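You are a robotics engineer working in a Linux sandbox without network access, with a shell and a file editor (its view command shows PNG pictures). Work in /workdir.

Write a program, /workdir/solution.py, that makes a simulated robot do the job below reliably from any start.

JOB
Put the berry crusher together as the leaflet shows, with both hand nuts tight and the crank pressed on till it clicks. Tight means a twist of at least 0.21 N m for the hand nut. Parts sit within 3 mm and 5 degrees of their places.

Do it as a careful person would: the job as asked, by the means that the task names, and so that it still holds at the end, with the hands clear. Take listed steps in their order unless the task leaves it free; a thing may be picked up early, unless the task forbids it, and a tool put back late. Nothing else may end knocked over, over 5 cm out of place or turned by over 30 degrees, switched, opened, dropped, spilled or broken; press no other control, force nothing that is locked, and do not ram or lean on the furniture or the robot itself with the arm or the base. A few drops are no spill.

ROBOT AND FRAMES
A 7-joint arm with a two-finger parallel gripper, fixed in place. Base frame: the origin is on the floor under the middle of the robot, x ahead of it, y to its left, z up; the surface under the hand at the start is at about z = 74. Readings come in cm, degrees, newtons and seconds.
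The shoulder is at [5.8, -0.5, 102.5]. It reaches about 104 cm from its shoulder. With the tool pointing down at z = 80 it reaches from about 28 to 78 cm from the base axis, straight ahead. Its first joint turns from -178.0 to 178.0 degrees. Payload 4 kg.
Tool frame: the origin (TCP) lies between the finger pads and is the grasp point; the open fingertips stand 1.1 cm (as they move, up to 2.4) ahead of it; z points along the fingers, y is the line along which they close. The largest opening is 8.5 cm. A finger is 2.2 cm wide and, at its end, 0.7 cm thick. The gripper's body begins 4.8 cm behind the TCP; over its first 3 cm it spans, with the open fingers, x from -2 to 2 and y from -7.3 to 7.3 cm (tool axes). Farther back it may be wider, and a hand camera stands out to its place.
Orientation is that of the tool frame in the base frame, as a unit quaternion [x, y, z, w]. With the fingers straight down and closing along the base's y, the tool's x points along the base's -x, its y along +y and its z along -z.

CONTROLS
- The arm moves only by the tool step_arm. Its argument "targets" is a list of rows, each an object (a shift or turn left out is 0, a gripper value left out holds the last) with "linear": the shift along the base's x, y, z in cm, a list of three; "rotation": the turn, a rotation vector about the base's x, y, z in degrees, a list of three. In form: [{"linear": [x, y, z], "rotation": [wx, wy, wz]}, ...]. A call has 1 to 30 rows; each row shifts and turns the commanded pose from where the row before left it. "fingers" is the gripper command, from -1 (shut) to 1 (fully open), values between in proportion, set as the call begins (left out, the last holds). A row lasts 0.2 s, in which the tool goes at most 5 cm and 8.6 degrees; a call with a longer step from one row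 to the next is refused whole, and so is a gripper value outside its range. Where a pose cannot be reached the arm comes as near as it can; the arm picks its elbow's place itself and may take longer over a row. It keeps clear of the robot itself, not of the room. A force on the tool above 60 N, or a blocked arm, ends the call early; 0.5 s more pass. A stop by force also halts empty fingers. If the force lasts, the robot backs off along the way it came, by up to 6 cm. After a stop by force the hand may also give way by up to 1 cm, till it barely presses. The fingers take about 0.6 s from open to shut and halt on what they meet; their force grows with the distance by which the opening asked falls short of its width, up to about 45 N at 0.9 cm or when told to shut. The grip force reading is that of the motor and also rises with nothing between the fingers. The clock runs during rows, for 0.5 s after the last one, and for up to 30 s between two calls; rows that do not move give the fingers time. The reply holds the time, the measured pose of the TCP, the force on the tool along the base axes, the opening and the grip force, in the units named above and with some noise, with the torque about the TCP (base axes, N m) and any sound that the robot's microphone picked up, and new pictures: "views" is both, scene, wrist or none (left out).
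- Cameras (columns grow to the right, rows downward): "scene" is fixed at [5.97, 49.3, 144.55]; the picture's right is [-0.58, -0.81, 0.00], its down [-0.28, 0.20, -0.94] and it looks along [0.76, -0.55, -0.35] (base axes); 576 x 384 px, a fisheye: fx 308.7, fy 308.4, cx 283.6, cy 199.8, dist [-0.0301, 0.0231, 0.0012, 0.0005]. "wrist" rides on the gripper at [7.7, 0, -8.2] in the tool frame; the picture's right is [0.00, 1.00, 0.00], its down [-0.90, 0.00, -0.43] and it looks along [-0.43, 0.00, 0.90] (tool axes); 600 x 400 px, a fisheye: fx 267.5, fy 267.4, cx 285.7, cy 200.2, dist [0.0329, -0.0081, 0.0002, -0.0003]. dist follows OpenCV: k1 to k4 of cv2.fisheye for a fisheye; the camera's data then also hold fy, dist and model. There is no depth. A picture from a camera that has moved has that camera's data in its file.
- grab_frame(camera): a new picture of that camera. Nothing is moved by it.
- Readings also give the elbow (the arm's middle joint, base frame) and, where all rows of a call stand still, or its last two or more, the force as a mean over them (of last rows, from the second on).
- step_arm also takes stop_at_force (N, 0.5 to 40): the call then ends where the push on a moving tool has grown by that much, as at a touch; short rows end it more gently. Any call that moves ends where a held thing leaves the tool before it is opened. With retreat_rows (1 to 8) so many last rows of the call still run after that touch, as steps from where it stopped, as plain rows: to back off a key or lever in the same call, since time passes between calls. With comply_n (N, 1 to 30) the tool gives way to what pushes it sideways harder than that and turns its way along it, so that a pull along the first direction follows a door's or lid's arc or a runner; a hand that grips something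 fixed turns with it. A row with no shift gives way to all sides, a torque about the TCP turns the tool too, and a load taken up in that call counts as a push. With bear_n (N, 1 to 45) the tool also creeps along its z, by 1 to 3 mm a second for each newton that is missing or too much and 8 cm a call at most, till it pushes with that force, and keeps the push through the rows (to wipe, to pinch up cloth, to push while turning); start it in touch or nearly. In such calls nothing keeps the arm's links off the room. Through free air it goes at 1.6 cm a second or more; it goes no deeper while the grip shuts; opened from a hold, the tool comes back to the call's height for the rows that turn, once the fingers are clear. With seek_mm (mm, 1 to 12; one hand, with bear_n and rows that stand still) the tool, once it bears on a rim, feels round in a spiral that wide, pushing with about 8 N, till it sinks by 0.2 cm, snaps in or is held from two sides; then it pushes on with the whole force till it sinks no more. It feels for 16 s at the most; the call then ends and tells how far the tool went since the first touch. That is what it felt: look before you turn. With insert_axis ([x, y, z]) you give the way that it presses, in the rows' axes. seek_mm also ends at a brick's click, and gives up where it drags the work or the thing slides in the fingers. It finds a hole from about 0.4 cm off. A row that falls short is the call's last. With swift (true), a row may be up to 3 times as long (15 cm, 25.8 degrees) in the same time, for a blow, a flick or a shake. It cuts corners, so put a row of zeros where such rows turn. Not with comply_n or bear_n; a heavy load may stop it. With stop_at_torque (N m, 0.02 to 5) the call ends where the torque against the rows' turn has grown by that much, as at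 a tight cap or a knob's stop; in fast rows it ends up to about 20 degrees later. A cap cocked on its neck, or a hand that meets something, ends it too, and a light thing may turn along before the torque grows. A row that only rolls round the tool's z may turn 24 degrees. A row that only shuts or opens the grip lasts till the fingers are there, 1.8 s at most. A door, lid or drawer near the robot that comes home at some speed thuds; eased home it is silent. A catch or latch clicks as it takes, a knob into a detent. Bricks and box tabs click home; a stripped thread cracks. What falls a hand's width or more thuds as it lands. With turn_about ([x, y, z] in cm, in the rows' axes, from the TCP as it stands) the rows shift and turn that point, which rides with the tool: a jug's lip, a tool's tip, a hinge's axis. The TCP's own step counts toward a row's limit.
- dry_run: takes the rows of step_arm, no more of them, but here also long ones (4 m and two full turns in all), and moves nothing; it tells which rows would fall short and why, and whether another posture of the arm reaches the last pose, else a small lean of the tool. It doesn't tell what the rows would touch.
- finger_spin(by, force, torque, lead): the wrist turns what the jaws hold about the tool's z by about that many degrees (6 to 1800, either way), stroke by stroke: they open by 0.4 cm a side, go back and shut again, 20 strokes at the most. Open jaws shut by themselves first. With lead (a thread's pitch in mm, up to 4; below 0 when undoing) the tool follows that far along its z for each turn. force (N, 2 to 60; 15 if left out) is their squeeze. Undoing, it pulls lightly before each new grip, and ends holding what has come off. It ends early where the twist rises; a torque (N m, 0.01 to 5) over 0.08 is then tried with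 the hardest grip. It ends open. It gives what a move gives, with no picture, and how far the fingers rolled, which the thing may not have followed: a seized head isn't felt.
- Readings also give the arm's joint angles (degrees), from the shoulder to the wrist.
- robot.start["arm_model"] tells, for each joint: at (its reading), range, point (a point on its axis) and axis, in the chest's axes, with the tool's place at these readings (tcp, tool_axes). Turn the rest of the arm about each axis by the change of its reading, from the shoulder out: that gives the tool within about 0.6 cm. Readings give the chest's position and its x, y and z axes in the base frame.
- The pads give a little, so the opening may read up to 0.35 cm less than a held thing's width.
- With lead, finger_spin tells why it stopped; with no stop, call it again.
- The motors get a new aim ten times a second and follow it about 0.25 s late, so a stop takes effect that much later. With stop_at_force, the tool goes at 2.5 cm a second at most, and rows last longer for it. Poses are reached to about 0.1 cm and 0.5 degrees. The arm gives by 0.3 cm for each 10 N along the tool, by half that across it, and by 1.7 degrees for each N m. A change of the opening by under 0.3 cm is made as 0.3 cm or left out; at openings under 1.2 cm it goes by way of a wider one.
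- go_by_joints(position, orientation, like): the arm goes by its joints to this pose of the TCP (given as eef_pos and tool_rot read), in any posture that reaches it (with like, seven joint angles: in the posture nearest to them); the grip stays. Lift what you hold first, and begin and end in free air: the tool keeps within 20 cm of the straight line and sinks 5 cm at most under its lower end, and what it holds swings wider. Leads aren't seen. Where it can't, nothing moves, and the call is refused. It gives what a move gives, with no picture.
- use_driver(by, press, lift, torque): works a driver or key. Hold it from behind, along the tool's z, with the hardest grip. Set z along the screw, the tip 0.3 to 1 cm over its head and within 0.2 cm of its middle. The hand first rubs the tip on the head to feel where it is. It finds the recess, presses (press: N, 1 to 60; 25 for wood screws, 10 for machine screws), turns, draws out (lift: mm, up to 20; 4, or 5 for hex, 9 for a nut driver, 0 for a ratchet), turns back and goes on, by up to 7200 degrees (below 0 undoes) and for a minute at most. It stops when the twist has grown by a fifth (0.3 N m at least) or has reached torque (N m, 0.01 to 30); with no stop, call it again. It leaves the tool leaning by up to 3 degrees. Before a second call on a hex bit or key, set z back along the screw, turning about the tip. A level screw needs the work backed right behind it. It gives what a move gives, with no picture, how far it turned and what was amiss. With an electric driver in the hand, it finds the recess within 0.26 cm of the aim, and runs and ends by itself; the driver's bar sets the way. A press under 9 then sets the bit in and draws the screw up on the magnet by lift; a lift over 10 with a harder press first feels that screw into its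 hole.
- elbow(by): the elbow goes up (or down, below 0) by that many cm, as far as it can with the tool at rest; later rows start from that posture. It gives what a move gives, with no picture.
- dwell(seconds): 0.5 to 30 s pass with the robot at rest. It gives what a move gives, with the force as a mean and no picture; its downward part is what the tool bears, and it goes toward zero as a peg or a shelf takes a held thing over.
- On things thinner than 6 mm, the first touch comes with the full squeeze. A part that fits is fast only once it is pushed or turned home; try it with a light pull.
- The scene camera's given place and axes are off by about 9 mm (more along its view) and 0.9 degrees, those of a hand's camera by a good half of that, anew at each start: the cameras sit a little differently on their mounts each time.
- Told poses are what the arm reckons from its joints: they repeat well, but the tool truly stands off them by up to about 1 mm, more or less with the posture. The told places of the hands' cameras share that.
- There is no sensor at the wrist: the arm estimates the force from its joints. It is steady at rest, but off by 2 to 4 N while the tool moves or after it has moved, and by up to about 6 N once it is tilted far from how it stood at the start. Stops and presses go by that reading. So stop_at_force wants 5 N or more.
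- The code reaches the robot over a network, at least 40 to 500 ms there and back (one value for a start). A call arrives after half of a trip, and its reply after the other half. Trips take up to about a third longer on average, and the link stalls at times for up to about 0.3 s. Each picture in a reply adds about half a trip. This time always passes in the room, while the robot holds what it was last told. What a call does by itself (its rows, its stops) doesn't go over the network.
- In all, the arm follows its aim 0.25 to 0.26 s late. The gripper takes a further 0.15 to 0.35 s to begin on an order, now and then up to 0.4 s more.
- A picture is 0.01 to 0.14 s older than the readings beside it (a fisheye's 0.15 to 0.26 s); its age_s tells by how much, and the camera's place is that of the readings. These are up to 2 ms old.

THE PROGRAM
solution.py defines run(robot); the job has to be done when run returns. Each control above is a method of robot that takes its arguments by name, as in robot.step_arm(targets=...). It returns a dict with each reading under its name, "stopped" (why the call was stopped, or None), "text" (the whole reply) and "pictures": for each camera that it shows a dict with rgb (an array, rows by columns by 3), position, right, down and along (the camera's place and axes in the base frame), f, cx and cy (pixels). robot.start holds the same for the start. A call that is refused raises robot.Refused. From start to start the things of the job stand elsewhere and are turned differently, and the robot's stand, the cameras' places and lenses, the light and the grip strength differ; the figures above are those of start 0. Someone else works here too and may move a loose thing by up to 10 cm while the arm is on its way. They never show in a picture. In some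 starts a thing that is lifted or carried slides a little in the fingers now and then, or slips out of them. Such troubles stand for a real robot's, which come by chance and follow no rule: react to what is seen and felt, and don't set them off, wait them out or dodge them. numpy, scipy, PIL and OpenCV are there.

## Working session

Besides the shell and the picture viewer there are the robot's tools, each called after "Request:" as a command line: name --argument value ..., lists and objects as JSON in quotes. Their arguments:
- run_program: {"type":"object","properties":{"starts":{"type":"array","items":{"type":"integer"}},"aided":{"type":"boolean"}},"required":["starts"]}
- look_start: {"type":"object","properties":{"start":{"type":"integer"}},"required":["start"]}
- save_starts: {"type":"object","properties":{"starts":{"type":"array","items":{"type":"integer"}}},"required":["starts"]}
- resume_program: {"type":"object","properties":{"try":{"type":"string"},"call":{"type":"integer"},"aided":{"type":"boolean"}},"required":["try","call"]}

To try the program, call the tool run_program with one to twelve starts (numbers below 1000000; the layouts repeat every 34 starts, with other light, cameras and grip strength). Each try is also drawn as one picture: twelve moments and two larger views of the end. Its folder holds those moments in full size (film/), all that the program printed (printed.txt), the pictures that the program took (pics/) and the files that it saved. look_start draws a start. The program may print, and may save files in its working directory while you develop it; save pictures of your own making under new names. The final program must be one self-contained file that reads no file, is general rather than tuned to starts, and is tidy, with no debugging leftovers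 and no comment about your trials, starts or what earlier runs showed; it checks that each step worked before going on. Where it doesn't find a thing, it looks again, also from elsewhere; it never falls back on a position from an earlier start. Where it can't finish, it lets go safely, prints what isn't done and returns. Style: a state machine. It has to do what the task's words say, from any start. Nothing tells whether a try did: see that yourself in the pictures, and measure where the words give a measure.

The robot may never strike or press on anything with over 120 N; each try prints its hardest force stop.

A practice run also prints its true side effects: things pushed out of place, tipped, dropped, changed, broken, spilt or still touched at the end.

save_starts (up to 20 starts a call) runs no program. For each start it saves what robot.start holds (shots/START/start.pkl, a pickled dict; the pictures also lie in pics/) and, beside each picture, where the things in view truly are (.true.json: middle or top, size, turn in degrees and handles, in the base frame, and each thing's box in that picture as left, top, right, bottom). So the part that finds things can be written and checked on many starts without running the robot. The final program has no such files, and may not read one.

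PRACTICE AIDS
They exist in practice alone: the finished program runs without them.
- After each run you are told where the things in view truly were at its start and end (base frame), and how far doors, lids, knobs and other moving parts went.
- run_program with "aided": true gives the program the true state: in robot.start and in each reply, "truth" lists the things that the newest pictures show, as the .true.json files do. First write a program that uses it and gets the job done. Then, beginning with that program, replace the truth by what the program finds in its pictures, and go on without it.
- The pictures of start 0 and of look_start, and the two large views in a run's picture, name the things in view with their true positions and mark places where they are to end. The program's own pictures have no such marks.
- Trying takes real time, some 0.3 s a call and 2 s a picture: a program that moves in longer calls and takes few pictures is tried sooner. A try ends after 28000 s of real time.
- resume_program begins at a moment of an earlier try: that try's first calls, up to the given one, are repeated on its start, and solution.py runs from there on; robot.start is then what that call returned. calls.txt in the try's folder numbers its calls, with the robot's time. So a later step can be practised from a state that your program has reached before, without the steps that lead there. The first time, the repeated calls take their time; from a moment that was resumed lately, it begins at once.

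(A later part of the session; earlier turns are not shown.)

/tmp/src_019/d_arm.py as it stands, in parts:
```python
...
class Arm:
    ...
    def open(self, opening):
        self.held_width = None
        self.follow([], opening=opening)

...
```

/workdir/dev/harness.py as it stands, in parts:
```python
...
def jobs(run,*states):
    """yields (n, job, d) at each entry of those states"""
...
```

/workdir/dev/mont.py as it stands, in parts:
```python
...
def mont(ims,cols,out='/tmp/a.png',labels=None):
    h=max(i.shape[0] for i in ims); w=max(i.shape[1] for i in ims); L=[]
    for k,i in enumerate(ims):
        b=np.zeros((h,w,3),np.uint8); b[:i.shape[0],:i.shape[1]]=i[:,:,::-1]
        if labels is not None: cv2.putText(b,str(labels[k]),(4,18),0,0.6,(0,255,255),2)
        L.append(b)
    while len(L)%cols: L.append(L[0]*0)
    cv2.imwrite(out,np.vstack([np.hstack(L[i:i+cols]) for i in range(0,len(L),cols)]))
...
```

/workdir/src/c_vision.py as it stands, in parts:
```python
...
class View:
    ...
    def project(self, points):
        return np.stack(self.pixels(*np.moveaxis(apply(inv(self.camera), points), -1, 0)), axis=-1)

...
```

```bash
cd /workdir && cat src/a_geometry.py; cat dev/t_log.py; cat dev/harness.py; cat dev/ed.py; cat /tmp/t2.py
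```

```text
import collections
import contextlib
import functools
import itertools
import math
import weakref

import cv2
import numpy as np
from scipy.spatial import ConvexHull
from scipy.spatial.transform import Rotation

# Units: cm, degrees, newtons. A pose is a 4 x 4 matrix.
X, Y, Z = np.eye(3)


# ------------------------------------------------------------------ geometry

def wrap(angle, period=360.0):
    return (angle + period / 2) % period - period / 2


def unit(v):
    return v / (np.linalg.norm(v, axis=-1, keepdims=True) + 1e-12)


def rot(vector):
    return Rotation.from_rotvec(np.asarray(vector, float), degrees=True).as_matrix()


def rotvec(matrix):
    return Rotation.from_matrix(matrix[:3, :3]).as_rotvec(degrees=True)


def pose(position=(0, 0, 0), turn=0.0):
    """A pose from a position and either a rotation matrix or a yaw."""
    T = np.eye(4)
    T[:3, :3] = turn if np.ndim(turn) == 2 else rot(Z * turn)
    T[:3, 3] = position
    return T


def inv(T):
    return pose(-T[:3, :3].T @ T[:3, 3], T[:3, :3].T)


def apply(T, points):
    return np.asarray(points, float) @ T[:3, :3].T + T[:3, 3]


def bearing_of(v):
    return math.degrees(math.atan2(v[1], v[0]))


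def yaw_of(T):
    return bearing_of(T[:3, 0])


def tilt_of(T):
    return math.degrees(math.acos(min(1.0, max(-1.0, T[2, 2]))))


def nudged(T, d):
    """T shifted by d[:3] and turned by d[3:] about its own origin, in the outer axes."""
    return pose(T[:3, 3] + d[:3], rot(d[3:]) @ T[:3, :3])


def backed(T, way, distance):
    return pose(T[:3, 3] - way * distance, T[:3, :3])


def turned_about(T, turn, point):
    """T turned in the outer axes about a point of its own."""
    return pose(apply(T, point) - turn @ T[:3, :3] @ point, turn @ T[:3, :3])


def best_of(options):
    """The best of some (merit, pose) pairs."""
    return max(options, key=lambda option: option[0])


def between(A, B):
    """The nudge that takes A to B."""
    return np.r_[B[:3, 3] - A[:3, 3], rotvec(B[:3, :3] @ A[:3, :3].T)]


def apart(A, B):
    """Distance and angle between two poses."""
    return np.linalg.norm(between(A, B).reshape(2, 3), axis=1)


# -------------------------------------------------------------- solid models

def box(x0, x1, y0, y1, z0, z1):
    return np.array(list(itertools.product((x0, x1), (y0, y1), (z0, z1))), float)


def prism(outline, axis, low, high):
    return np.array([np.insert(np.array(p, float), axis, h) for h in (low, high) for p in outline])


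def lathe(profile, axis=2, at=(0, 0), sides=24):
    """A convex solid of revolution from (radius, height) pairs."""
    angles = np.arange(sides) * 2 * math.pi / sides
    return np.array([np.insert([at[0] + r * math.cos(a), at[1] + r * math.sin(a)], axis, h)
                     for r, h in profile for a in angles])


def mirrored(points, sx=1, sy=1):
    return points * np.array([sx, sy, 1.0])


class Model:
    """A union of coloured convex solids, with sample points on its edges and faces."""

    def __init__(self, solids, holes=(), step=0.25, least=1):
        self.solids = solids
        self.vertices = np.vstack([v for _, v in solids])
        self.centre = (self.vertices.min(0) + self.vertices.max(0)) / 2
        self.radius = np.linalg.norm(self.vertices - self.centre, axis=1).max()
        self.planes, edges, faces, first = [], [], [], 0
        for colour, v in solids:
            hull = ConvexHull(v)
            equations = hull.equations
            _, keep = np.unique(equations.round(4) + 0.0, axis=0, return_index=True)
            self.planes.append(equations[keep])
            for f, corners in enumerate(hull.simplices):
                faces += self._face_samples(v[corners], equations[f, :3], colour, 1.6 * step)
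                for k, g in enumerate(hull.neighbors[f]):
                    if g > f and equations[f, :3] @ equations[g, :3] < 0.9999:
                        i, j = np.delete(corners, k)
                        count = max(least, round(np.linalg.norm(v[i] - v[j]) / step))
                        edges += [(first + i, first + j, (n + 0.5) / count, *equations[f, :3], *equations[g, :3])
                                  for n in range(count)]
            first += len(v)
        self.first_plane = np.cumsum([0] + [len(p) for p in self.planes[:-1]])
        self.planes = np.vstack(self.planes)
        self._keep_outer_edges(np.array(edges))
        for centre, normal, radius in holes:
            self._add_hole(np.array(centre, float), np.array(normal, float), radius)
        points, normals = np.array([f[0] for f in faces]), np.array([f[1] for f in faces])
        outer = ~self.contains(points + 0.02 * normals)
        self.face_points, self.face_normals = points[outer], normals[outer]
        self.face_colours = np.array([f[2] for f in faces])[outer]
        self.probe = self.face_points[::len(self.face_points) // 30 + 1]

    @staticmethod
    def _face_samples(triangle, normal, colour, step):
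        a, b, c = triangle
        rng = np.random.default_rng(int(abs(triangle.sum() + normal @ [1, 2, 3]) * 1e4))
        count = int(np.linalg.norm(np.cross(b - a, c - a)) / 2 / step ** 2 + rng.random())
        return [(w @ triangle, normal, colour) for w in rng.dirichlet([1, 1, 1], count)]

    def _keep_outer_edges(self, edges):
        a, b = self.vertices[edges[:, 0].astype(int)], self.vertices[edges[:, 1].astype(int)]
        points, n1, n2 = a + (b - a) * edges[:, 2:3], edges[:, 3:6], edges[:, 6:9]
        keep = ~(self.contains(points + 0.03 * n1 - 0.005 * n2) | self.contains(points + 0.03 * n2 - 0.005 * n1))
        self.edge_ends = edges[keep, :3]
        self.points, self.tangents = points[keep], unit(b - a)[keep]
        self.n1, self.n2 = n1[keep], n2[keep]
        self.sharp = np.sum(self.n1 * self.n2, axis=1) < 0.6

    def _add_hole(self, centre, normal, radius, count=16):
        u = unit(np.cross(normal, [0.3, 0.5, 0.8]))
        angles = np.arange(count)[:, None] * 2 * math.pi / count
        radial = np.cos(angles) * u + np.sin(angles) * np.cross(normal, u)
        self.points = np.vstack([self.points, centre + radius * radial])
        self.tangents = np.vstack([self.tangents, np.cross(normal, radial)])
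        self.n1 = np.vstack([self.n1, np.tile(normal, (count, 1))])
        self.n2 = np.vstack([self.n2, np.tile(-normal * 1e-3, (count, 1))])
        self.sharp = np.r_[self.sharp, np.ones(count, bool)]

    def depth(self, points):
        """Roughly the signed distance to the model, below zero inside."""
        side = points @ self.planes[:, :3].T + self.planes[:, 3]
        return np.maximum.reduceat(side, self.first_plane, axis=1).min(axis=1)

    def contains(self, points):
        return self.depth(points) < 0

    def hides(self, points, eye, grow=-0.004):
        """Which of the lines from the points to the eye pass through the model."""
        line = eye - points
        share = np.clip(np.sum((self.centre - points) * line, axis=1) / np.sum(line * line, axis=1), 0, 1)
        hidden = np.linalg.norm(points + share[:, None] * line - self.centre, axis=1) < self.radius + abs(grow)
        if hidden.any():
            start = (points[hidden] @ self.planes[:, :3].T + self.planes[:, 3] - grow).astype(np.float32)
            slope = (self.planes[:, :3] @ eye + self.planes[:, 3] - grow).astype(np.float32) - start
            slope[np.abs(slope) < 1e-9] = 1e-9
            t = -start / slope
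            enter = np.maximum.reduceat(np.where(slope < 0, t, 0), self.first_plane, axis=1)
            leave = np.minimum.reduceat(np.where(slope > 0, t, 1), self.first_plane, axis=1)
            hidden[hidden] = (np.maximum(enter, 0) < np.minimum(leave, 1)).any(axis=1)
        return hidden

    def edges_seen_from(self, eye):
        """Indices of the visible edge samples, and which of them lie on an outline."""
        towards = unit(eye - self.points)
        f1, f2 = np.sum(towards * self.n1, axis=1), np.sum(towards * self.n2, axis=1)
        outline = f1 * f2 < 0
        crease = self.sharp & (np.minimum(f1, f2) > 0.08)
        index = np.flatnonzero((outline | crease) & (np.abs(np.sum(towards * self.tangents, axis=1)) < 0.96))
        index = index[~self.hides(self.points[index], eye)]
        return index, outline[index]

    def faces_seen_from(self, eye):
        index = np.flatnonzero(np.sum(unit(eye - self.face_points) * self.face_normals, axis=1) > 0.1)
        return index[~self.hides(self.face_points[index], eye)]




# ===== development logging (not part of the final program)
import pickle,time,traceback
np.set_printoptions(suppress=True,precision=2,linewidth=200)
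STOP_AFTER=None; LOG=[]; VERBOSE=True; LINES=[]; CALLS=[]
def say(*a): LINES.append(' '.join(str(x) for x in a))
def d6(A,B):
    "B relative to A, in A's axes"
    D=inv(A)@B; return '%s %s'%(D[:3,3].round(2),rotvec(D).round(1))
class Spy:
    def __init__(s,robot): s._r=robot; s.start=robot.start; s.Refused=robot.Refused; s.n=0; s.job=None
    def __getattr__(s,name):
        def f(**k):
            try: r=getattr(s._r,name)(**k)
            except s.Refused as e: say('    REFUSED',name,str(e)[:300]); raise
            s.n+=1; j=s.job
            CALLS.append((s.n,name,k,{a:b for a,b in r.items() if a not in('pictures','truth')}))
            extra={a:round(b,2) if isinstance(b,float) else b for a,b in k.items() if a not in('targets','position','orientation','like')}
            if r.get('stopped') or name not in ('step_arm','elbow','go_by_joints') or any(a in k for a in('stop_at_force','bear_n','comply_n','fingers','stop_at_torque')) or name!='elbow' and any(w in r['text'] for w in('heard','sound','thud','click','reach')):
                say('    #%d'%s.n,name,extra,len(k.get('targets',[])),'z %.2f'%r['eef_pos'][2],'F',r.get('mean force',r['wrist_force']),'Tz',r['wrist_torque'][2],'w',r['width'],'g',r['grip_force'],'|',(r.get('stopped') or '')[:45],' / '.join(l for l in r['text'].splitlines() if not l.startswith(('t:','eef_pos','tool_rot','wrist_','width','grip_force','joint angles','elbow:','chest','mean force','joints allow','stopped in')))[:300])
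            if 'wrist' in (r.get('pictures') or {}) and j is not None:
                LOG.append(dict(n=s.n,state=j.state_name,pic=r['pictures']['wrist'],width=r['width'],truth=r.get('truth'),step=len(j.to_do),in_hand=j.in_hand,thing=None if j.plan is None else j.scene.things.index(j.plan.thing),poses=[t.pose for t in j.scene.things],fitted=[t.fitted for t in j.scene.things]))
            return r
        return f
def _wrap(name):
    f=getattr(Assembly,name)
    def g(self,*a,**k):
        self.state_name=name; t0=time.process_time(); n0=self.arm.robot.n
        if name=='choose' and STOP_AFTER is not None and len(STEPS)-len(self.to_do)>=STOP_AFTER: return None
        say('>',name,'#%d t=%.0f'%(n0,self.arm.reply['t']),self.to_do[0].name if self.to_do else '')
        if name in ODD: EVENTS.append('%s#%d(%s)'%(name,n0,self.to_do[0].name if self.to_do else ''))
        SNAPS.append((n0,name,snapshot(self)))
        if name in HOOKS:
            out=HOOKS[name](self)
            if out: return out
        out=f(self,*a,**k); F=self.scene.frame.pose
        if name=='calibrate_camera': say('  frame',F[:3,3],round(yaw_of(F),2),'mount',d6(self.rig.told,self.rig.camera))
        if name=='survey': say('  missing',[t.name for t in self.scene.missing()],'leaflet',self.scene.leaflet.pose is not None)
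        if name=='choose' and self.plan and self.to_do: p=self.plan; say('  at',p.thing.middle,'final',p.final,'' if p.final else 'up %s -> %s at %s'%(p.thing.pose[2,:3],p.goal[2,:3],p.goal[:3,3]),'lean %.0f/%.0f'%(lean_of(p.pick),lean_of(p.goal@inv(p.in_hand))),'cpu %.1f'%(time.process_time()-t0))
        if name=='grasp' and self.arm.held_width: G=self.plan.in_hand; H=self.in_hand; v=self.arm.view; say('  gripped',(H-G)[:3,3],rotvec(H[:3,:3]@G[:3,:3].T).round(1),'w',self.arm.held_width,np.array(agreement([v],self.thing.model,v.tool@H,self.scene.others(self.thing))))
        if name=='inspect' and self.thing.pose is not None: say('  q %.2f'%quality([self.arm.view],self.thing.model,self.thing.pose,self.scene.others(self.thing)),self.thing.middle,round(yaw_of(self.thing.pose),1))
        if name in('look_for','examine'): t=self.lost; say('  found',None if t.pose is None else (t.middle,t.pose[2,:3],round(yaw_of(t.pose))),'last',t.last_seen,'cpu %.1f'%(time.process_time()-t0))
        if name=='align' and self.plan.final: say('  frame_here',d6(F,self.frame_here),'off',d6(self.tool_at_mouth(),self.arm.tool))
        if name in('insert','set_down','tighten','press'): say('  left %.2f'%self.left_to_go(),'off',d6(self.tool_at(0),self.arm.tool))
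        return out
    g.__name__=name; setattr(Assembly,name,g)
ODD=('look_for','withdraw','dropped','back_off','unjam','set_aside','unscrew'); EVENTS=[]; HOOKS={}
for _n,_f in list(vars(Assembly).items()):
    if callable(_f) and _f.__code__.co_argcount==1 and _n not in('run','left_to_go','tool_hovering','tool_at_mouth'): _wrap(_n)
_mh=Assembly.measure_hold
def _measure(self,view):
    G=self.in_hand; _mh(self,view); H=self.in_hand; c=self.thing.model.centre; ok=apart(G,H).max()>1e-3
    say('  hold slid',ok,view.tool[:3,:3]@(apply(H,c)-apply(G,c)),rotvec(H[:3,:3]@G[:3,:3].T).round(1),np.array(agreement([view],self.thing.model,view.tool@H)),'was %.2f'%agreement([view],self.thing.model,view.tool@G)[0])
    if ok: EVENTS.append('slid#%d(%s %.2f %.0f)'%(self.arm.robot.n,self.thing.name,np.linalg.norm(apply(H,c)-apply(G,c)),apart(H,G)[1]))
Assembly.measure_hold=_measure
_sf=Assembly.seat_fits
def _seat(self,view):
    a,b=_sf(self,view); say('  seated %.2f'%a[0],d6(self.plan.goal,a[1]),'proud %.2f at %.1f'%(b[0],(self.plan.goal-b[1])[:3,3]@self.way))
    if a[0]<max(0.55,b[0]-0.08): EVENTS.append('doubt#%d(%s %.2f %.2f)'%(self.arm.robot.n,self.thing.name,a[0],b[0]))
    return a,b
Assembly.seat_fits=_seat
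SNAPS=[]
def snapshot(j):
    sc=j.scene; ix=lambda t: None if t is None else sc.things.index(t)
    plain={k:v for k,v in vars(j).items() if k not in('arm','scene','kinematics','rig','planner','views','to_do','plan','tries','lost')}
    return dict(plain=plain,left=len(j.to_do),tries=dict(j.tries),plan=None if j.plan is None else (ix(j.plan.thing),tuple(j.plan.grip),*j.plan[2:]),lost=ix(j.lost),held=j.arm.held_width,
        things=[({k:v for k,v in vars(t).items() if k not in('holder','model','home','sides','stances')},ix(t.holder)) for t in sc.things],maps=(sc.cells,sc.bare,sc.top,sc.explained),
        rig=dict(vars(j.rig)),correction=j.arm.correction,commanded=j.arm.commanded,heard=j.arm.heard,pic=len(LOG)-1)
def restore(j,s,d):
    sc=j.scene; vars(j).update(s['plain']); j.to_do=list(STEPS[len(STEPS)-s['left']:]); j.tries=collections.Counter(s['tries'])
    for t,(v,h) in zip(sc.things,s['things']): vars(t).update(v); t.holder=None if h is None else sc.things[h]
    if s['plan']: j.plan=Plan(sc.things[s['plan'][0]],Grip(*s['plan'][1]),*s['plan'][2:])
    j.arm.held_width=s.get('held'); j.lost=None if s.get('lost') is None else sc.things[s['lost']]
    sc.cells,sc.bare,sc.top,sc.explained=(*s['maps'],None)[:4]; vars(j.rig).update(s['rig']); j.arm.correction=s['correction']; j.arm.commanded=s['commanded']; j.arm.heard=s['heard']
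    LOG[:]=d['log'][:s['pic']+1]; j.arm.view=View(j.rig,LOG[-1]['pic'],LOG[-1]['width'])
    j.views=[View(j.rig,e['pic'],e['width']) for e in LOG if e['state'] in('find_frame','calibrate_camera','survey')]
def run(robot):
    import glob
    spy=Spy(robot); state=None; first=robot.start
    if robot.start['t']>0:
        head,*code=open('/workdir/dev/resume.txt').read().splitlines(); run_,n,*want=head.split(); d=pickle.load(open(glob.glob(f'/workdir/runs/{run_}*/log.pkl')[0],'rb'))
        spy.start=first=d['start']; job=Assembly(spy); n0,state,snap=[x for x in d['snaps'] if x[0]==int(n) and (not want or x[1]==want[0])][0]
        restore(job,snap,d); job.arm._note(dict(robot.start,pictures={})); spy.n=n0; SNAPS[:]=[x for x in d['snaps'] if x[0]<n0]; CALLS[:]=d['calls'][:n0]
        if len(want)>1: state=want[1]
        job.first_state=getattr(job,state); exec('\n'.join(code),globals(),dict(job=job))
    else: job=Assembly(spy)
    spy.job=job; job.state_name='start'
    try:
        if state: job.find_frame_,job.find_frame=job.find_frame,vars(job).pop('first_state')
        job.run()
    except Exception as e:
        say(traceback.format_exc()[-900:]); print('FAILED',repr(e)); SNAPS.append((spy.n,'end',snapshot(job)))
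        try: job.arm.look()
        except Exception: pass
    print('left',len(job.to_do),'cpu %.0f'%time.process_time(),*EVENTS)
    open('log.txt','w').write('\n'.join(LINES)+'\n')
    for x in SNAPS:
        for k in('find_frame','find_frame_'): x[2]['plain'].pop(k,None)
    pickle.dump(dict(log=LOG,calls=CALLS,snaps=SNAPS,start=dict(first),camera=job.rig.camera,told=job.rig.told,F=job.scene.frame.pose,colour=job.rig.table_colour),open('log.pkl','wb'))
import sys; _argv=sys.argv; sys.argv=sys.argv[:1]
exec(open('/workdir/dev/show.py').read()); sys.argv=_argv
_src=open('/workdir/dev/t_log.py').read()
def d6(A,B):
    D=inv(A)@B; return '%s %s'%(D[:3,3].round(2),rotvec(D).round(1))
LOG=[]
exec(_src[_src.index('def restore'):_src.index('def run(robot)')])
class Stub:
    class Refused(Exception): pass
_cache={}
def jobs(run,*states):
    """yields (n, job, d) at each entry of those states"""
    if run not in _cache:
        d=pickle.load(open(f'/workdir/runs/{run}/log.pkl','rb')); r=Stub(); r.start=d['start']; _cache[run]=d,Assembly(r)
    d,job=_cache[run]
    for i,(n,st,snap) in enumerate(d['snaps']):
        if st in states:
            restore(job,snap,d); job.next=[s for _,s,_ in d['snaps'][i+1:i+6] if not s.startswith('tool_')]; job.pic=snap['pic']
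            job.pics=lambda k: View(job.rig,d['log'][snap['pic']+k]['pic'],d['log'][snap['pic']+k]['width'])
            job.snap_after=d['snaps'][i+1][2] if i+1<len(d['snaps']) else None
            yield n,job,d
RUNS=[os.path.basename(p[:-8]) for p in sorted(glob.glob('/workdir/runs/*/log.pkl')) if p>='/workdir/runs/014' and '015' not in p] if (os:=__import__('os')) else []
def sub(path, old, new, count=1):
    s=open(path).read()
    assert s.count(old)>=1, (path, old[:60])
    open(path,'w').write(s.replace(old,new,count))
def block(path, start, end, new):
    s=open(path).read(); i=s.index(start); j=s.index(end,i+1)
    open(path,'w').write(s[:i]+new+s[j:])
A,B,C,D,E,F,G=['/workdir/src/'+n+'.py' for n in('a_geometry','b_models','c_vision','d_arm','e_scene','f_plan','g_task')]
L='/workdir/dev/t_log.py'
exec(open('/workdir/dev/harness.py').read())
import time
ims=[]
for run in ['021_start52','021_start48']:
 for n,job,d in jobs(run,'examine'):
    t=job.lost; sc=job.scene
    if t.name!='keeper' or n>230: continue
    views=[]; k=1
    while job.pic+k<len(d['log']) and d['log'][job.pic+k]['state']=='examine': views.append(job.pics(k)); k+=1
    others=sc.others(t,near=t.middle,within=10)
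    spot=np.r_[t.middle[:2],job.table_z]
    level=[sc.match(views,t,t.model,side,spot) for side in t.sides]
    print(run,n,[(s.pose[2,:3].round(0).tolist(),np.round(agreement(views,t.model,T,others)[:2],2).tolist()) for s,(q,T) in zip(t.sides,level) if T is not None])
    if (run[-2:],n) in(('52',180),):
      for T in (level[0][1],level[3][1]):
        for v in views:
            uv=(v.project(t.middle)*3).astype(int); im=overlay(v,[(t.model,T)],3); ims.append(im[max(0,uv[1]-250):uv[1]+250,uv[0]-300:uv[0]+300])
mont(ims,3)
```

```bash
cd /workdir && ls runs | tail -20; cat dev/lg; grep -h -A3 "> tighten" runs/021_start53/log.txt | cut -c1-420 | head -50
```

```text
018_start35
019_start37
019_start38
019_start41
019_start42
019_start44
019_start45
019_start46
019_start50
019_start59
019_start60
019_start61
019_start67
020_start45
021_start48
021_start49
021_start51
021_start52
021_start53
021_start78
#!/bin/bash
# lg RUN FROM TO: log between calls, condensed
python3 - "$@" <<'P'
import sys,re,glob
run=sys.argv[1]; a=int(sys.argv[2]) if len(sys.argv)>2 else 0; b=int(sys.argv[3]) if len(sys.argv)>3 else 10**6
n=0
for l in open(glob.glob(f'/workdir/runs/{run}/log.txt')[0]):
    l=l.rstrip(); m=re.search(r'#(\d+)',l)
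    if m: n=int(m.group(1))
    if not a<=n<=b: continue
    if re.match(r'> (carry|release|verify|grasp|inspect|align|insert|tool_hovering|tool_at_mouth) ',l): continue
    if re.search(r"'fingers': (-?0\.\d+|1.0)\} .*\|\s*$",l) or re.search(r"stop_at_force': 10\} .*\|\s*$",l): continue
    l=l.replace("'views': 'none', ",'').replace("'views': 'wrist', ",'').replace('step_arm ','').replace("'",'').replace('stop_at_force','saf').replace('the force on the tool chan','force')
    print(re.sub(r' +',' ',l)[:330])
P
> tighten #163 t=418 nut
    #164 finger_spin {'by': 720, 'force': 15, 'torque': 0.35, 'lead': 1.25} 0 z 90.46 F [1.3, 1.32, -1.71] Tz 0.06 w 3.87 g 0.1 |  fingers rolled: 720.0 / strokes: 5
  left 0.60 off [-0.14 -0.07 -0.6 ] [  0.7  -0.5 180. ]
> tighten #165 t=469 nut
    #166 finger_spin {'by': 720, 'force': 15, 'torque': 0.35, 'lead': 1.25} 0 z 90.35 F [0.87, 0.45, -0.38] Tz 0.09 w 3.87 g 0.2 |  fingers rolled: 720.0 / strokes: 5
  left 0.51 off [-0.1  -0.03 -0.51] [  -0.5   -0.9 -179.8]
> tighten #167 t=528 nut
    #168 finger_spin {'by': 720, 'force': 15, 'torque': 0.35, 'lead': 1.25} 0 z 90.19 F [0.23, 0.22, -1.0] Tz 0.18 w 3.87 g 0.1 |  fingers rolled: 720.0 / strokes: 5
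  left 0.39 off [-0.02 -0.15 -0.39] [   0.2   -0.9 -179.7]
> tighten #169 t=588 nut
    #170 finger_spin {'by': 720, 'force': 15, 'torque': 0.35, 'lead': 1.25} 0 z 90.25 F [-0.49, -0.74, -1.25] Tz 0.05 w 3.87 g 0.0 | the twist at the wrist rose to the torque ask fingers rolled: 11.0 / strokes: 2 / stopped: the twist at the wrist rose to the torque asked for
  left 0.41 off [-0.04  0.   -0.41] [-0.4 -0.3 22.4]
> release #170 t=609 nut
--
> tighten #192 t=660 nut
    #193 finger_spin {'by': 720, 'force': 15, 'torque': 0.35, 'lead': 1.25} 0 z 90.41 F [0.12, 0.1, -1.51] Tz 0.1 w 3.87 g 0.0 |  fingers rolled: 720.0 / strokes: 5
  left 0.65 off [-0.09  0.12 -0.65] [  0.3  -0.8 180. ]
> tighten #194 t=710 nut
    #195 finger_spin {'by': 720, 'force': 15, 'torque': 0.35, 'lead': 1.25} 0 z 90.39 F [0.26, 0.18, -0.1] Tz 0.11 w 3.87 g 0.1 |  fingers rolled: 720.0 / strokes: 5
  left 0.62 off [-0.11  0.06 -0.62] [  1.2  -0.9 179.6]
> tighten #196 t=770 nut
    #197 finger_spin {'by': 720, 'force': 15, 'torque': 0.35, 'lead': 1.25} 0 z 90.30 F [0.16, -1.64, -1.52] Tz 0.05 w 3.87 g 0.1 |  fingers rolled: 720.0 / strokes: 5
  left 0.52 off [-0.02  0.15 -0.52] [  0.6  -1.8 179.6]
> tighten #198 t=831 nut
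    #199 finger_spin {'by': 720, 'force': 15, 'torque': 0.35, 'lead': 1.25} 0 z 90.35 F [-0.32, -0.34, -2.17] Tz -0.01 w 3.87 g 0.0 | the twist at the wrist rose to the torque ask fingers rolled: 11.0 / strokes: 2 / stopped: the twist at the wrist rose to the torque asked for
  left 0.58 off [-0.04 -0.03 -0.58] [ 0.7  0.5 21.1]
> unscrew #199 t=853 nut
```

```bash
cd /workdir && for r in runs/016_start5 runs/017_start47 runs/021_start49 runs/021_start51 runs/021_start78 runs/021_start52; do echo $r; grep -h -A2 "> tighten" $r/log.txt | grep -v "^--" | grep -v "^>" | sed -e 's/{.*}//' | cut -c1-260 | head -18; done
```

```text
runs/016_start5
    #157 finger_spin  0 z 90.37 F [-0.72, 1.11, 1.51] Tz -0.17 w 3.87 g 0.0 |  fingers rolled: 720.0 / strokes: 5
  left 0.54 off [ 0.    0.01 -0.54] [  -0.8   -0.5 -179.5]
    #159 finger_spin  0 z 90.35 F [-0.08, 0.07, -0.21] Tz -0.11 w 3.87 g 0.0 |  fingers rolled: 720.0 / strokes: 5
  left 0.50 off [-0.01  0.1  -0.5 ] [  -0.7   -1.3 -179.6]
    #161 finger_spin  0 z 90.13 F [1.33, -0.2, 1.68] Tz -0.07 w 3.87 g 0.1 |  fingers rolled: 720.0 / strokes: 5
  left 0.29 off [ 0.05 -0.   -0.29] [  -0.3   -0.8 -179.6]
    #163 finger_spin  0 z 90.13 F [-0.39, 0.6, -0.14] Tz -0.16 w 3.87 g 0.1 | the twist at the wrist rose to the torque ask fingers rolled: 11.0 / strokes: 2 / stopped: the twist at the wrist rose to the torque asked for
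  left 0.29 off [ 0.05 -0.   -0.29] [-0.6  0.2 22.1]
    #175 finger_spin  0 z 90.44 F [0.14, 2.18, 0.44] Tz -0.17 w 3.87 g 0.0 |  fingers rolled: 720.0 / strokes: 5
  left 0.58 off [ 0.06 -0.14 -0.58] [  -0.4   -0.7 -180. ]
    #177 finger_spin  0 z 90.25 F [1.02, 1.12, 0.25] Tz -0.04 w 3.87 g 0.0 |  fingers rolled: 720.0 / strokes: 5
  left 0.42 off [ 0.04 -0.04 -0.42] [   0.4   -1.4 -179.6]
    #179 finger_spin  0 z 90.07 F [-0.5, 1.24, 1.04] Tz -0.08 w 3.87 g 0.1 |  fingers rolled: 720.0 / strokes: 5
  left 0.20 off [-0.01 -0.11 -0.2 ] [   0.7   -0.7 -179.3]
    #181 finger_spin  0 z 90.10 F [-0.53, 1.74, 1.48] Tz -0.22 w 3.87 g 0.0 | the twist at the wrist rose to the torque ask fingers rolled: 11.0 / strokes: 2 / stopped: the twist at the wrist rose to the torque asked for
  left 0.27 off [-0.03 -0.03 -0.27] [-0.3 -0.3 21.7]
runs/017_start47
    #175 finger_spin  0 z 90.39 F [0.23, -0.23, -0.39] Tz 0.04 w 3.87 g 0.1 |  fingers rolled: 720.0 / strokes: 5
  left 0.54 off [-0.07  0.1  -0.54] [   0.7   -0.1 -180. ]
    #177 finger_spin  0 z 90.15 F [-0.19, -0.43, -0.86] Tz 0.15 w 3.87 g 0.1 |  fingers rolled: 720.0 / strokes: 5
  left 0.30 off [-0.05  0.11 -0.3 ] [   0.1    0.6 -179.8]
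    #179 finger_spin  0 z 89.94 F [-0.48, 0.17, -1.0] Tz 0.13 w 3.87 g 0.1 |  fingers rolled: 720.0 / strokes: 5
  left 0.06 off [ 0.    0.08 -0.06] [  -0.9   -0.7 -179.7]
    #181 finger_spin  0 z 90.00 F [0.58, -0.75, -1.5] Tz 0.04 w 3.87 g 0.0 | the twist at the wrist rose to the torque ask fingers rolled: 11.0 / strokes: 2 / stopped: the twist at the wrist rose to the torque asked for
  left 0.16 off [ 0.05 -0.03 -0.16] [-0.3  0.4 25.6]
    #204 finger_spin  0 z 90.32 F [0.36, -1.07, -1.66] Tz 0.08 w 3.87 g 0.0 |  fingers rolled: 720.0 / strokes: 5
  left 0.49 off [-0.02  0.13 -0.49] [  0.2   0.5 179.7]
    #206 finger_spin  0 z 90.08 F [-0.39, -0.62, -1.29] Tz -0.06 w 3.87 g 0.1 |  fingers rolled: 720.0 / strokes: 5
  left 0.26 off [ 0.04  0.09 -0.26] [  0.3   1.  180. ]
    #208 finger_spin  0 z 89.88 F [-0.97, -1.74, -0.53] Tz 0.19 w 3.87 g 0.1 |  fingers rolled: 720.0 / strokes: 5
  left 0.03 off [ 0.05  0.12 -0.03] [  0.3   1.2 179.9]
    #210 finger_spin  0 z 89.88 F [-0.44, -0.26, -0.82] Tz 0.26 w 3.87 g 0.0 | the twist at the wrist rose to the torque ask fingers rolled: 11.0 / strokes: 2 / stopped: the twist at the wrist rose to the torque asked for
  left 0.07 off [ 0.09 -0.04 -0.07] [-0.5 -0.2 21. ]
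runs/021_start49
    #153 finger_spin  0 z 90.48 F [-3.1, -1.51, -0.96] Tz -0.17 w 3.89 g 0.2 |  fingers rolled: 720.0 / strokes: 5
  left 0.62 off [-0.07  0.09 -0.62] [  -1.2    0.6 -179.4]
    #155 finger_spin  0 z 90.34 F [-1.92, -0.33, -1.12] Tz -0.12 w 3.89 g 0.0 |  fingers rolled: 720.0 / strokes: 5
  left 0.46 off [-0.11  0.14 -0.46] [  -0.8    0.9 -179. ]
    #157 finger_spin  0 z 90.13 F [-3.39, -0.56, -0.8] Tz -0.26 w 3.89 g 0.1 |  fingers rolled: 720.0 / strokes: 5
  left 0.29 off [-0.05  0.09 -0.29] [  -0.8    0.4 -179.2]
    #159 finger_spin  0 z 90.16 F [-3.15, 0.68, -1.77] Tz -0.24 w 3.89 g 0.1 | the twist at the wrist rose to the torque ask fingers rolled: 11.0 / strokes: 2 / stopped: the twist at the wrist rose to the torque asked for
  left 0.30 off [-0.06 -0.01 -0.3 ] [ 0.3  0.2 22.5]
    #171 finger_spin  0 z 90.40 F [-3.1, -1.85, -0.37] Tz -0.09 w 3.89 g 0.1 |  fingers rolled: 720.0 / strokes: 5
  left 0.56 off [-0.04 -0.09 -0.56] [  0.9  -0.4 179.7]
    #173 finger_spin  0 z 90.28 F [-1.79, -0.42, -2.71] Tz -0.11 w 3.89 g 0.1 |  fingers rolled: 720.0 / strokes: 5
  left 0.43 off [-0.04 -0.04 -0.43] [  0.4  -0.5 179.8]
    #175 finger_spin  0 z 90.16 F [-2.72, -0.47, -0.96] Tz -0.27 w 3.89 g 0.1 |  fingers rolled: 720.0 / strokes: 5
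  left 0.32 off [-0.05 -0.13 -0.32] [  -0.4    0.4 -179.8]
    #177 finger_spin  0 z 90.20 F [-3.6, -1.47, -2.26] Tz -0.22 w 3.89 g 0.0 | the twist at the wrist rose to the torque ask fingers rolled: 11.0 / strokes: 2 / stopped: the twist at the wrist rose to the torque asked for
  left 0.36 off [-0.07 -0.12 -0.36] [ 0.2  0.4 21.7]
runs/021_start51
    #172 finger_spin  0 z 90.41 F [-1.89, 0.32, 1.04] Tz -0.02 w 3.88 g 0.0 |  fingers rolled: 720.0 / strokes: 5
  left 0.52 off [-0.09 -0.11 -0.52] [  -1.2    0.  -179.9]
    #174 finger_spin  0 z 90.33 F [-2.16, -1.66, 0.78] Tz -0.08 w 3.88 g 0.0 |  fingers rolled: 720.0 / strokes: 5
  left 0.43 off [-0.1  -0.07 -0.43] [  -1.6   -1.3 -179.7]
    #176 finger_spin  0 z 90.16 F [-1.37, -0.36, 1.6] Tz -0.05 w 3.88 g 0.1 |  fingers rolled: 720.0 / strokes: 5
  left 0.26 off [-0.15 -0.05 -0.26] [  -0.5   -2.  -179.2]
    #178 finger_spin  0 z 90.18 F [-0.53, -0.27, 3.31] Tz -0.05 w 3.88 g 0.1 | the twist at the wrist rose to the torque ask fingers rolled: 11.0 / strokes: 2 / stopped: the twist at the wrist rose to the torque asked for
  left 0.29 off [-0.02  0.08 -0.29] [-1.   0.8 21.8]
    #201 finger_spin  0 z 90.41 F [-1.92, 1.47, 0.23] Tz -0.09 w 3.88 g 0.1 |  fingers rolled: 720.0 / strokes: 5
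  left 0.60 off [-0.04 -0.14 -0.6 ] [  1.1   0.2 179.8]
    #203 finger_spin  0 z 90.29 F [-1.8, -1.48, 1.81] Tz -0.11 w 3.88 g 0.2 |  fingers rolled: 720.0 / strokes: 5
  left 0.47 off [-0.05 -0.11 -0.47] [  0.3   0.3 179.9]
    #205 finger_spin  0 z 90.08 F [-0.85, 0.9, 1.3] Tz -0.05 w 3.88 g 0.0 |  fingers rolled: 720.0 / strokes: 5
  left 0.26 off [-0.01 -0.04 -0.26] [ -0.6  -0.5 179.6]
    #207 finger_spin  0 z 90.11 F [-1.55, -0.6, 1.39] Tz -0.11 w 3.88 g 0.1 | the twist at the wrist rose to the torque ask fingers rolled: 11.0 / strokes: 2 / stopped: the twist at the wrist rose to the torque asked for
  left 0.29 off [-0.   -0.   -0.29] [ 0.1  0.1 21. ]
runs/021_start78
    #153 finger_spin  0 z 90.39 F [-0.36, -0.62, -1.2] Tz -0.05 w 3.87 g 0.1 |  fingers rolled: 720.0 / strokes: 5
  left 0.57 off [-0.05 -0.1  -0.57] [   0.2    0.2 -180. ]
    #155 finger_spin  0 z 90.15 F [-0.07, -0.41, -2.23] Tz -0.06 w 3.87 g 0.0 |  fingers rolled: 720.0 / strokes: 5
  left 0.35 off [ 0.   -0.02 -0.35] [  0.9   0.7 179.9]
    #157 finger_spin  0 z 90.07 F [-0.23, -0.02, -0.89] Tz 0.0 w 3.87 g 0.0 |  fingers rolled: 720.0 / strokes: 5
  left 0.27 off [ 0.04 -0.12 -0.27] [  0.4   1.4 179.8]
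    #159 finger_spin  0 z 90.13 F [-0.94, 0.53, -0.97] Tz 0.01 w 3.87 g 0.2 | the twist at the wrist rose to the torque ask fingers rolled: 11.0 / strokes: 2 / stopped: the twist at the wrist rose to the torque asked for
  left 0.33 off [ 0.   -0.02 -0.33] [-0.8  0.8 22. ]
    #182 finger_spin  0 z 90.39 F [-0.02, 0.67, -0.96] Tz -0.07 w 3.87 g 0.0 |  fingers rolled: 720.0 / strokes: 5
  left 0.62 off [-0.08 -0.16 -0.62] [  0.3  -0.6 179.8]
    #184 finger_spin  0 z 90.34 F [-0.18, -0.03, -1.29] Tz 0.1 w 3.87 g 0.0 |  fingers rolled: 720.0 / strokes: 5
  left 0.59 off [-0.04 -0.06 -0.59] [  1.3   0.5 179.8]
    #186 finger_spin  0 z 90.13 F [-0.52, -1.05, -1.94] Tz 0.0 w 3.87 g 0.1 |  fingers rolled: 720.0 / strokes: 5
  left 0.36 off [-0.07 -0.02 -0.36] [  -1.1   -1.7 -179.6]
    #188 finger_spin  0 z 90.22 F [0.23, -0.35, -1.09] Tz -0.09 w 3.87 g 0.0 | the twist at the wrist rose to the torque ask fingers rolled: 11.0 / strokes: 2 / stopped: the twist at the wrist rose to the torque asked for
  left 0.47 off [-0.06 -0.08 -0.47] [-1.   1.2 22.7]
runs/021_start52
    #259 finger_spin  0 z 90.52 F [0.38, -0.11, 0.2] Tz -0.13 w 3.87 g 0.0 |  fingers rolled: 720.0 / strokes: 5
  left 0.66 off [ 0.09 -0.13 -0.66] [  -0.    -0.9 -179.5]
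    #261 finger_spin  0 z 90.42 F [0.77, 0.35, -0.99] Tz -0.14 w 3.87 g 0.0 |  fingers rolled: 720.0 / strokes: 5
  left 0.59 off [ 0.02 -0.14 -0.59] [   0.7   -0.4 -179.7]
    #263 finger_spin  0 z 90.35 F [1.12, 0.53, -1.26] Tz -0.04 w 3.87 g 0.0 |  fingers rolled: 720.0 / strokes: 5
  left 0.54 off [ 0.07 -0.1  -0.54] [   0.9    0.9 -179.2]
    #265 finger_spin  0 z 90.41 F [0.71, 0.27, 0.27] Tz -0.06 w 3.87 g 0.1 | the twist at the wrist rose to the torque ask fingers rolled: 11.0 / strokes: 2 / stopped: the twist at the wrist rose to the torque asked for
  left 0.60 off [ 0.08  0.04 -0.6 ] [ 0.1 -0.4 21.3]
```

```bash
cd /workdir && ls runs/021_start49; cat runs/021_start49/printed.txt | tail -30 | cut -c1-400; dev/lg 021_start53 199 230 | cut -c1-260
```

```text
calls.txt
film
film.png
log.pkl
log.txt
pics
printed.txt
solution.py
The berry crusher is put together.
left 0 cpu 51 withdraw#45(bearing) look_for#47(bearing) slid#186(hopper 0.07 0) slid#197(crank 0.07 0)
 #199 finger_spin {by: 720, force: 15, torque: 0.35, lead: 1.25} 0 z 90.35 F [-0.32, -0.34, -2.17] Tz -0.01 w 3.87 g 0.0 | the twist at the wrist rose to the torque ask fingers rolled: 11.0 / strokes: 2 / stopped: the twist at the wrist rose to the torque aske
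 left 0.58 off [-0.04 -0.03 -0.58] [ 0.7 0.5 21.1]
> unscrew #199 t=853 nut
 #200 finger_spin {by: -1800, force: 30, lead: -1.25} 0 z 90.66 F [0.85, 0.6, -0.79] Tz 0.08 w 3.87 g 0.3 | fingers rolled: -741.0 / strokes: 6
 #201 {fingers: -1.0} 1 z 90.66 F [0.84, 0.62, -0.71] Tz 0.08 w 2.59 g 38.5 |
> unjam #201 t=924 nut
> back_off #202 t=930 nut
 #203 {saf: 25} 4 z 90.70 F [0.2, -0.8, 0.5] Tz 0.16 w 2.59 g 38.8 | stopped in row 4: the arm was blocked; the co stops so far: 1
> back_off #204 t=935 nut
 #205 {saf: 25} 4 z 91.11 F [2.2, -1.1, -3.5] Tz 0.08 w 2.59 g 38.3 | stopped in row 4: the arm was blocked; the co stops so far: 2
 #206 {views: wrist} 7 z 99.35 F [1.0, 0.4, -5.7] Tz -0.03 w 0.0 g 31.4 | stopped in row 4: the held thing left the too stops so far: 2
> dropped #206 t=940 nut
 #207 {fingers: 0.0} 1 z 99.44 F [0.23, -0.49, 0.34] Tz 0.14 w 4.22 g 0.1 | stops so far: 2
> look_for #207 t=941 nut
 found (array([ 60.82, -10.82, 75.22]), array([ 0.97, -0. , 0.24]), 0) last [64.43 -8.15 97.04] cpu 1.8
> examine #209 t=948 nut
 found None last [64.43 -8.15 97.04] cpu 8.1
> look_for #213 t=967 nut
 found (array([ 68.55, -16.86, 75.27]), array([-0., -0., 1.]), 35) last [64.43 -8.15 97.04] cpu 2.1
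> examine #215 t=982 nut
 found None last [64.43 -8.15 97.04] cpu 8.1
> look_for #219 t=1003 nut
 found None last [64.43 -8.15 97.04] cpu 1.5
> look_for #223 t=1026 nut
 found (array([48.71, 18.41, 75.3 ]), array([-0., -0., 1.]), 14) last [64.43 -8.15 97.04] cpu 4.4
```

```bash
cd /workdir && cat runs/021_start48/printed.txt | tail -3 | cut -c1-900; dev/lg 021_start48 140 260 | cut -c1-230 | grep -v "seated\|frame_here" | head -130
```

```text
Stopped: finding the keeper did not work in 9 tries. Not fitted: keeper, nut, nut, hopper, crank
left 5 cpu 171 dropped#20(bearing) look_for#21(bearing) dropped#56(bearing) look_for#57(bearing) look_for#63(bearing) slid#114(board 0.73 4) slid#138(drive roller 0.22 0) dropped#159(keeper) look_for#160(keeper) slid#174(keeper 1.65 18) set_aside#174(keeper) look_for#181(keeper) slid#195(keeper 1.58 20) set_aside#195(keeper) slid#197(keeper 0.01 0) look_for#203(keeper) look_for#213(keeper) dropped#245(keeper) look_for#246(keeper) look_for#248(keeper) look_for#252(keeper) look_for#258(keeper) look_for#274(keeper) look_for#277(keeper)
 #140 {saf: 16} 8 z 87.72 F [-0.9, 2.0, -3.5] Tz 0.09 w 4.29 g 29.0 |
 left 2.08 off [ 0.03 -0.03 -2.08] [-0. -0.1 0.2]
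> choose #142 t=470 keeper
 at [73.15 18.08 75. ] final True lean 0/0 cpu 0.3
 q 0.94 [73.11 18.18 75. ] 54.9
 #147 {fingers: -1.0} 1 z 77.50 F [-0.51, 2.08, -0.58] Tz 0.14 w 1.79 g 29.6 |
 gripped [-0.1 0.01 -0. ] [ 0. -0. 0.2] w 1.79 [0.86 0.84 0.79]
 hold slid False [ 0. -0. 0.] [-0. 0. -0.] [0.84 0.79 0.79] was 0.84
 #151 {saf: 16} 10 z 87.80 F [-3.6, 0.3, 4.8] Tz 0.11 w 1.79 g 29.6 |
 left -0.07 off [-0.02 0.01 0.07] [ 0. -0.1 0.2]
> choose #153 t=497 keeper
 at [ 48.29 -16.19 75.01] final True lean 0/0 cpu 0.1
 q 0.95 [ 48.26 -16.32 75.01] 150.3
 #158 {fingers: -1.0} 1 z 77.51 F [-1.04, 1.34, 0.12] Tz 0.21 w 1.79 g 29.3 |
 #159 {views: none} 4 z 81.55 F [-1.1, 1.2, -1.3] Tz 0.0 w 0.0 g 21.5 | stopped in row 4: the held thing left the too
> dropped #159 t=511 keeper
> look_for #160 t=512 keeper
 found (array([ 43.65, -13.53, 75.01]), array([-0., -0., -1.]), -29) last [ 48.35 -16.31 79.05] cpu 1.0
> examine #162 t=523 keeper
 found (array([ 43.75, -13.53, 75.27]), array([ 0.11, 0. , -0.99]), -29) last [ 48.35 -16.31 79.05] cpu 9.2
> choose #165 t=543 keeper
 at [ 43.75 -13.53 75.27] final False up [ 0.11 0. -0.99] -> [0. 1. 0.] at [ 47.81 -13.49 78.65] lean 42/48 cpu 0.2
 q 0.78 [ 43.82 -13.53 75.27] -28.4
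 #171 {fingers: -1.0} 1 z 76.53 F [-14.27, 1.81, 4.43] Tz 0.02 w 1.79 g 29.8 |
 gripped [ 0. -0.01 0.08] [ 0. 0. -0.] w 1.79 [0.43 0.99 1. ]
 hold slid True [ 0.03 -1.55 -0.55] [ 0. 18.5 0. ] [0.78 0.98 1. ] was 0.33
> set_aside #174 t=578 keeper
 hold slid False [ 0. -0. 0.] [-0. -0. -0.] [0.7 1. 1. ] was 0.70
> set_down #176 t=584 keeper
 #177 {saf: 7} 8 z 81.15 F [0.7, 0.8, -0.1] Tz -0.03 w 1.79 g 29.7 |
 left -0.32 off [-0.16 0.02 0.28] [ 0. 0.2 -0.2]
> choose #179 t=590 keeper
 at [ 47.82 -14.44 78.65] final False up [0. 1. 0.] -> [0. 0. 1.] at [ 67.3 -25.49 74.06] lean 42/48 cpu 0.6
> look_for #181 t=598 keeper
 found (array([ 48.7 , -16.96, 75.01]), array([ 0., 0., -1.]), -160) last [ 47.82 -14.44 78.65] cpu 1.3
> examine #183 t=607 keeper
 found (array([ 48.61, -16.9 , 75. ]), array([ 0., -0., -1.]), -160) last [ 47.82 -14.44 78.65] cpu 11.1
> choose #188 t=629 keeper
 at [ 48.61 -16.9 75. ] final False up [ 0. -0. -1.] -> [ 0. -1. 0.] at [ 48.84 -15.99 78.65] lean 42/48 cpu 0.2
 q 0.69 [ 48.71 -16.62 75. ] -159.3
 #193 {fingers: -1.0} 1 z 76.56 F [-1.82, -1.2, 4.38] Tz -0.09 w 1.79 g 29.6 |
 gripped [0.17 0. 0.19] [-0. -0. -0.] w 1.79 [0. 0. 0.]
 hold slid True [-0.05 -1.55 -0.31] [ 0. 20. 0.1] [0.75 0.97 1. ] was 0.45
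> set_aside #195 t=662 keeper
 hold slid True [-0. 0. -0.01] [0. 0. 0.] [0.69 1. 1. ] was 0.60
> set_down #198 t=671 keeper
 #199 {saf: 7} 8 z 81.04 F [2.8, 1.4, -0.4] Tz -0.09 w 1.79 g 29.7 |
 left -0.31 off [-0.17 -0.01 0.27] [-0.2 -0. -0.1]
> choose #201 t=677 keeper
 at [ 48.82 -16.44 78.65] final False up [ 0. -1. 0.] -> [0. 0. 1.] at [ 49.31 -18.45 74.06] lean 48/42 cpu 0.3
> look_for #203 t=685 keeper
 found (array([ 50.14, -20.27, 75.01]), array([ 0., 0., -1.]), -161) last [ 48.82 -16.44 78.65] cpu 1.1
> examine #206 t=696 keeper
 found (array([ 50.11, -18.74, 75.23]), array([ 0.99, 0. , -0.16]), -160) last [ 48.82 -16.44 78.65] cpu 11.0
> choose #210 t=717 keeper
 at [ 50.11 -18.74 75.23] final False up [ 0.99 0. -0.16] -> [ 0. -1. 0.] at [72.08 18.17 78.64] lean 37/54 cpu 5.2
> look_for #213 t=743 keeper
 found (array([ 49.82, -18.88, 75.01]), array([-0., -0., 1.]), 19) last [ 49.86 -18.59 75.23] cpu 2.5
> examine #221 t=767 keeper
 found (array([ 49.52, -18.82, 75.05]), array([ 0.42, 0.01, -0.91]), -161) last [ 49.86 -18.59 75.23] cpu 12.5
> choose #224 t=786 keeper
 at [ 49.52 -18.82 75.05] final False up [ 0.42 0.01 -0.91] -> [0. 1. 0.] at [ 48.81 -13.99 78.65] lean 50/42 cpu 1.0
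 q 0.72 [ 49.67 -18.96 75.05] -160.8
 #230 {fingers: -1.0} 1 z 76.87 F [4.08, 1.18, 0.97] Tz -0.47 w 1.89 g 30.1 |
 gripped [-0.04 0.04 0.09] [ 0.1 0. -0.1] w 1.89 [0.47 0.69 0.82]
 hold slid False [ 0. -0. -0.] [0. 0. 0.] [0.29 0.14 0.82] was 0.29
> set_down #234 t=827 keeper
 #235 {saf: 7} 8 z 80.31 F [3.3, 1.3, 0.8] Tz -0.41 w 1.89 g 30.2 | stopped in row 8: forceg
 left 0.17 off [-0.12 0.04 -0.13] [-0.1 -0.6 0.1]
> choose #237 t=832 keeper
 at [ 48.82 -14.94 78.65] final False up [0. 1. 0.] -> [0. 0. 1.] at [ 49.31 -18.45 74.06] lean 48/42 cpu 0.6
 q 0.63 [ 49.31 -14.56 78.65] -16.0
 #243 {fingers: -1.0} 1 z 79.96 F [-3.94, 0.88, -0.16] Tz -0.33 w 1.79 g 29.8 |
 gripped [ 0.07 -0. 0.01] [-0. 0. 0.] w 1.79 [0.68 0.46 0.65]
 #245 {views: none} 30 z 95.94 F [-4.4, 0.5, -1.3] Tz -0.38 w 0.0 g 24.0 | stopped in row 14: the held thing left the to heard: thud
> dropped #245 t=854 keeper
 #246 {fingers: 0.0} 1 z 95.94 F [-3.77, 1.42, -1.25] Tz -0.3 w 4.29 g 0.1 | heard: thud
> look_for #246 t=855 keeper
 found None last [ 48.53 -17.74 94.45] cpu 1.5
> look_for #248 t=863 keeper
 found None last [ 48.53 -17.74 94.45] cpu 0.3
> look_for #252 t=879 keeper
 found (array([ 43.04, -34.19, 75.01]), array([0., 0., 1.]), 0) last [ 48.53 -17.74 94.45] cpu 1.2
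> examine #254 t=887 keeper
 found None last [ 48.53 -17.74 94.45] cpu 8.2
> look_for #258 t=908 keeper
 found (array([ 43.01, -62.26, 75.02]), array([ 0., -0., -1.]), -179) last [ 48.53 -17.74 94.45] cpu 7.3
```

```bash
cd /workdir && cat dev/show.py && cat > /tmp/t3.py <<'E'
exec(open('/workdir/dev/harness.py').read())
ims=[]
for run in ['021_start48','021_start52']:
 for n,job,d in jobs(run,'examine'):
    t=job.lost
    if t.name!='keeper' or n>230: continue
    views=[]; k=1
    while job.pic+k<len(d['log']) and d['log'][job.pic+k]['state']=='examine': views.append(job.pics(k)); k+=1
    print(run,n,len(views))
    for v in views[:3]:
        uv=(v.project(t.middle)).astype(int); im=np.pad(v.rgb,((100,100),(100,100),(0,0)))[uv[1]+100-65:uv[1]+100+65,uv[0]+100-85:uv[0]+100+85]
        ims.append(cv2.resize(np.ascontiguousarray(im),None,fx=1.9,fy=1.9,interpolation=cv2.INTER_CUBIC))
mont(ims,6)
E
python3 /tmp/t3.py
```

```text
"""show.py RUN n1 n2 ... [-z]: pictures of calls with overlays"""
exec(open('/workdir/dev/lib.py').read())
def load_log(run):
    d=pickle.load(open(glob.glob(f'/workdir/runs/{run}/log.pkl')[0],'rb'))
    rig=Rig.__new__(Rig); rig.told=d['told']; rig.camera=d['camera'].copy(); rig.table_z=d['F'][2,3]; rig.table_colour=d['colour']
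    for e in d['log']: e['view']=View(rig,e['pic'],e['width'])
    return d,{e['n']:e for e in d['log']}
def scene_at(e):
    sc=Scene(np.array([5.8,-0.5,102.5]))
    for t,T,f in zip(sc.things,e['poses'],e['fitted']): t.pose=T; t.fitted=f
    return sc
if __name__=='__main__' and len(sys.argv)>1:
    d,L=load_log(sys.argv[1]); ns=[a for a in sys.argv[2:] if not a.startswith('-') or a[1:].isdigit()]; ims=[]; lab=[]
    for a in ns:
        n=list(L)[int(a)] if a.startswith('-') else min(L,key=lambda k:abs(k-int(a)))
        e=L[n]; v=e['view']; sc=scene_at(e); items=[]
        if '-o' in sys.argv and e['thing'] is not None:
            t=sc.things[e['thing']]; T=v.tool@e['in_hand'] if e['in_hand'] is not None and e['state'] in('align','carry','insert','press','unjam','tool_hovering','tool_at_mouth') else t.pose
            if T is not None: items=[(t.model,T)]
        if '-z' in sys.argv: ims.append(overlay(v,items,2)[200:750,250:950])
        else: ims.append(overlay(v,items))
        lab.append('%d %s'%(n,e['state']))
    mont(ims,min(len(ims),2 if '-z' in sys.argv and len(ims)<5 else 3),labels=lab)
021_start48 162 3
021_start48 183 3
021_start48 206 3
021_start48 221 3
021_start52 180 3
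021_start52 192 3
021_start52 207 3
```

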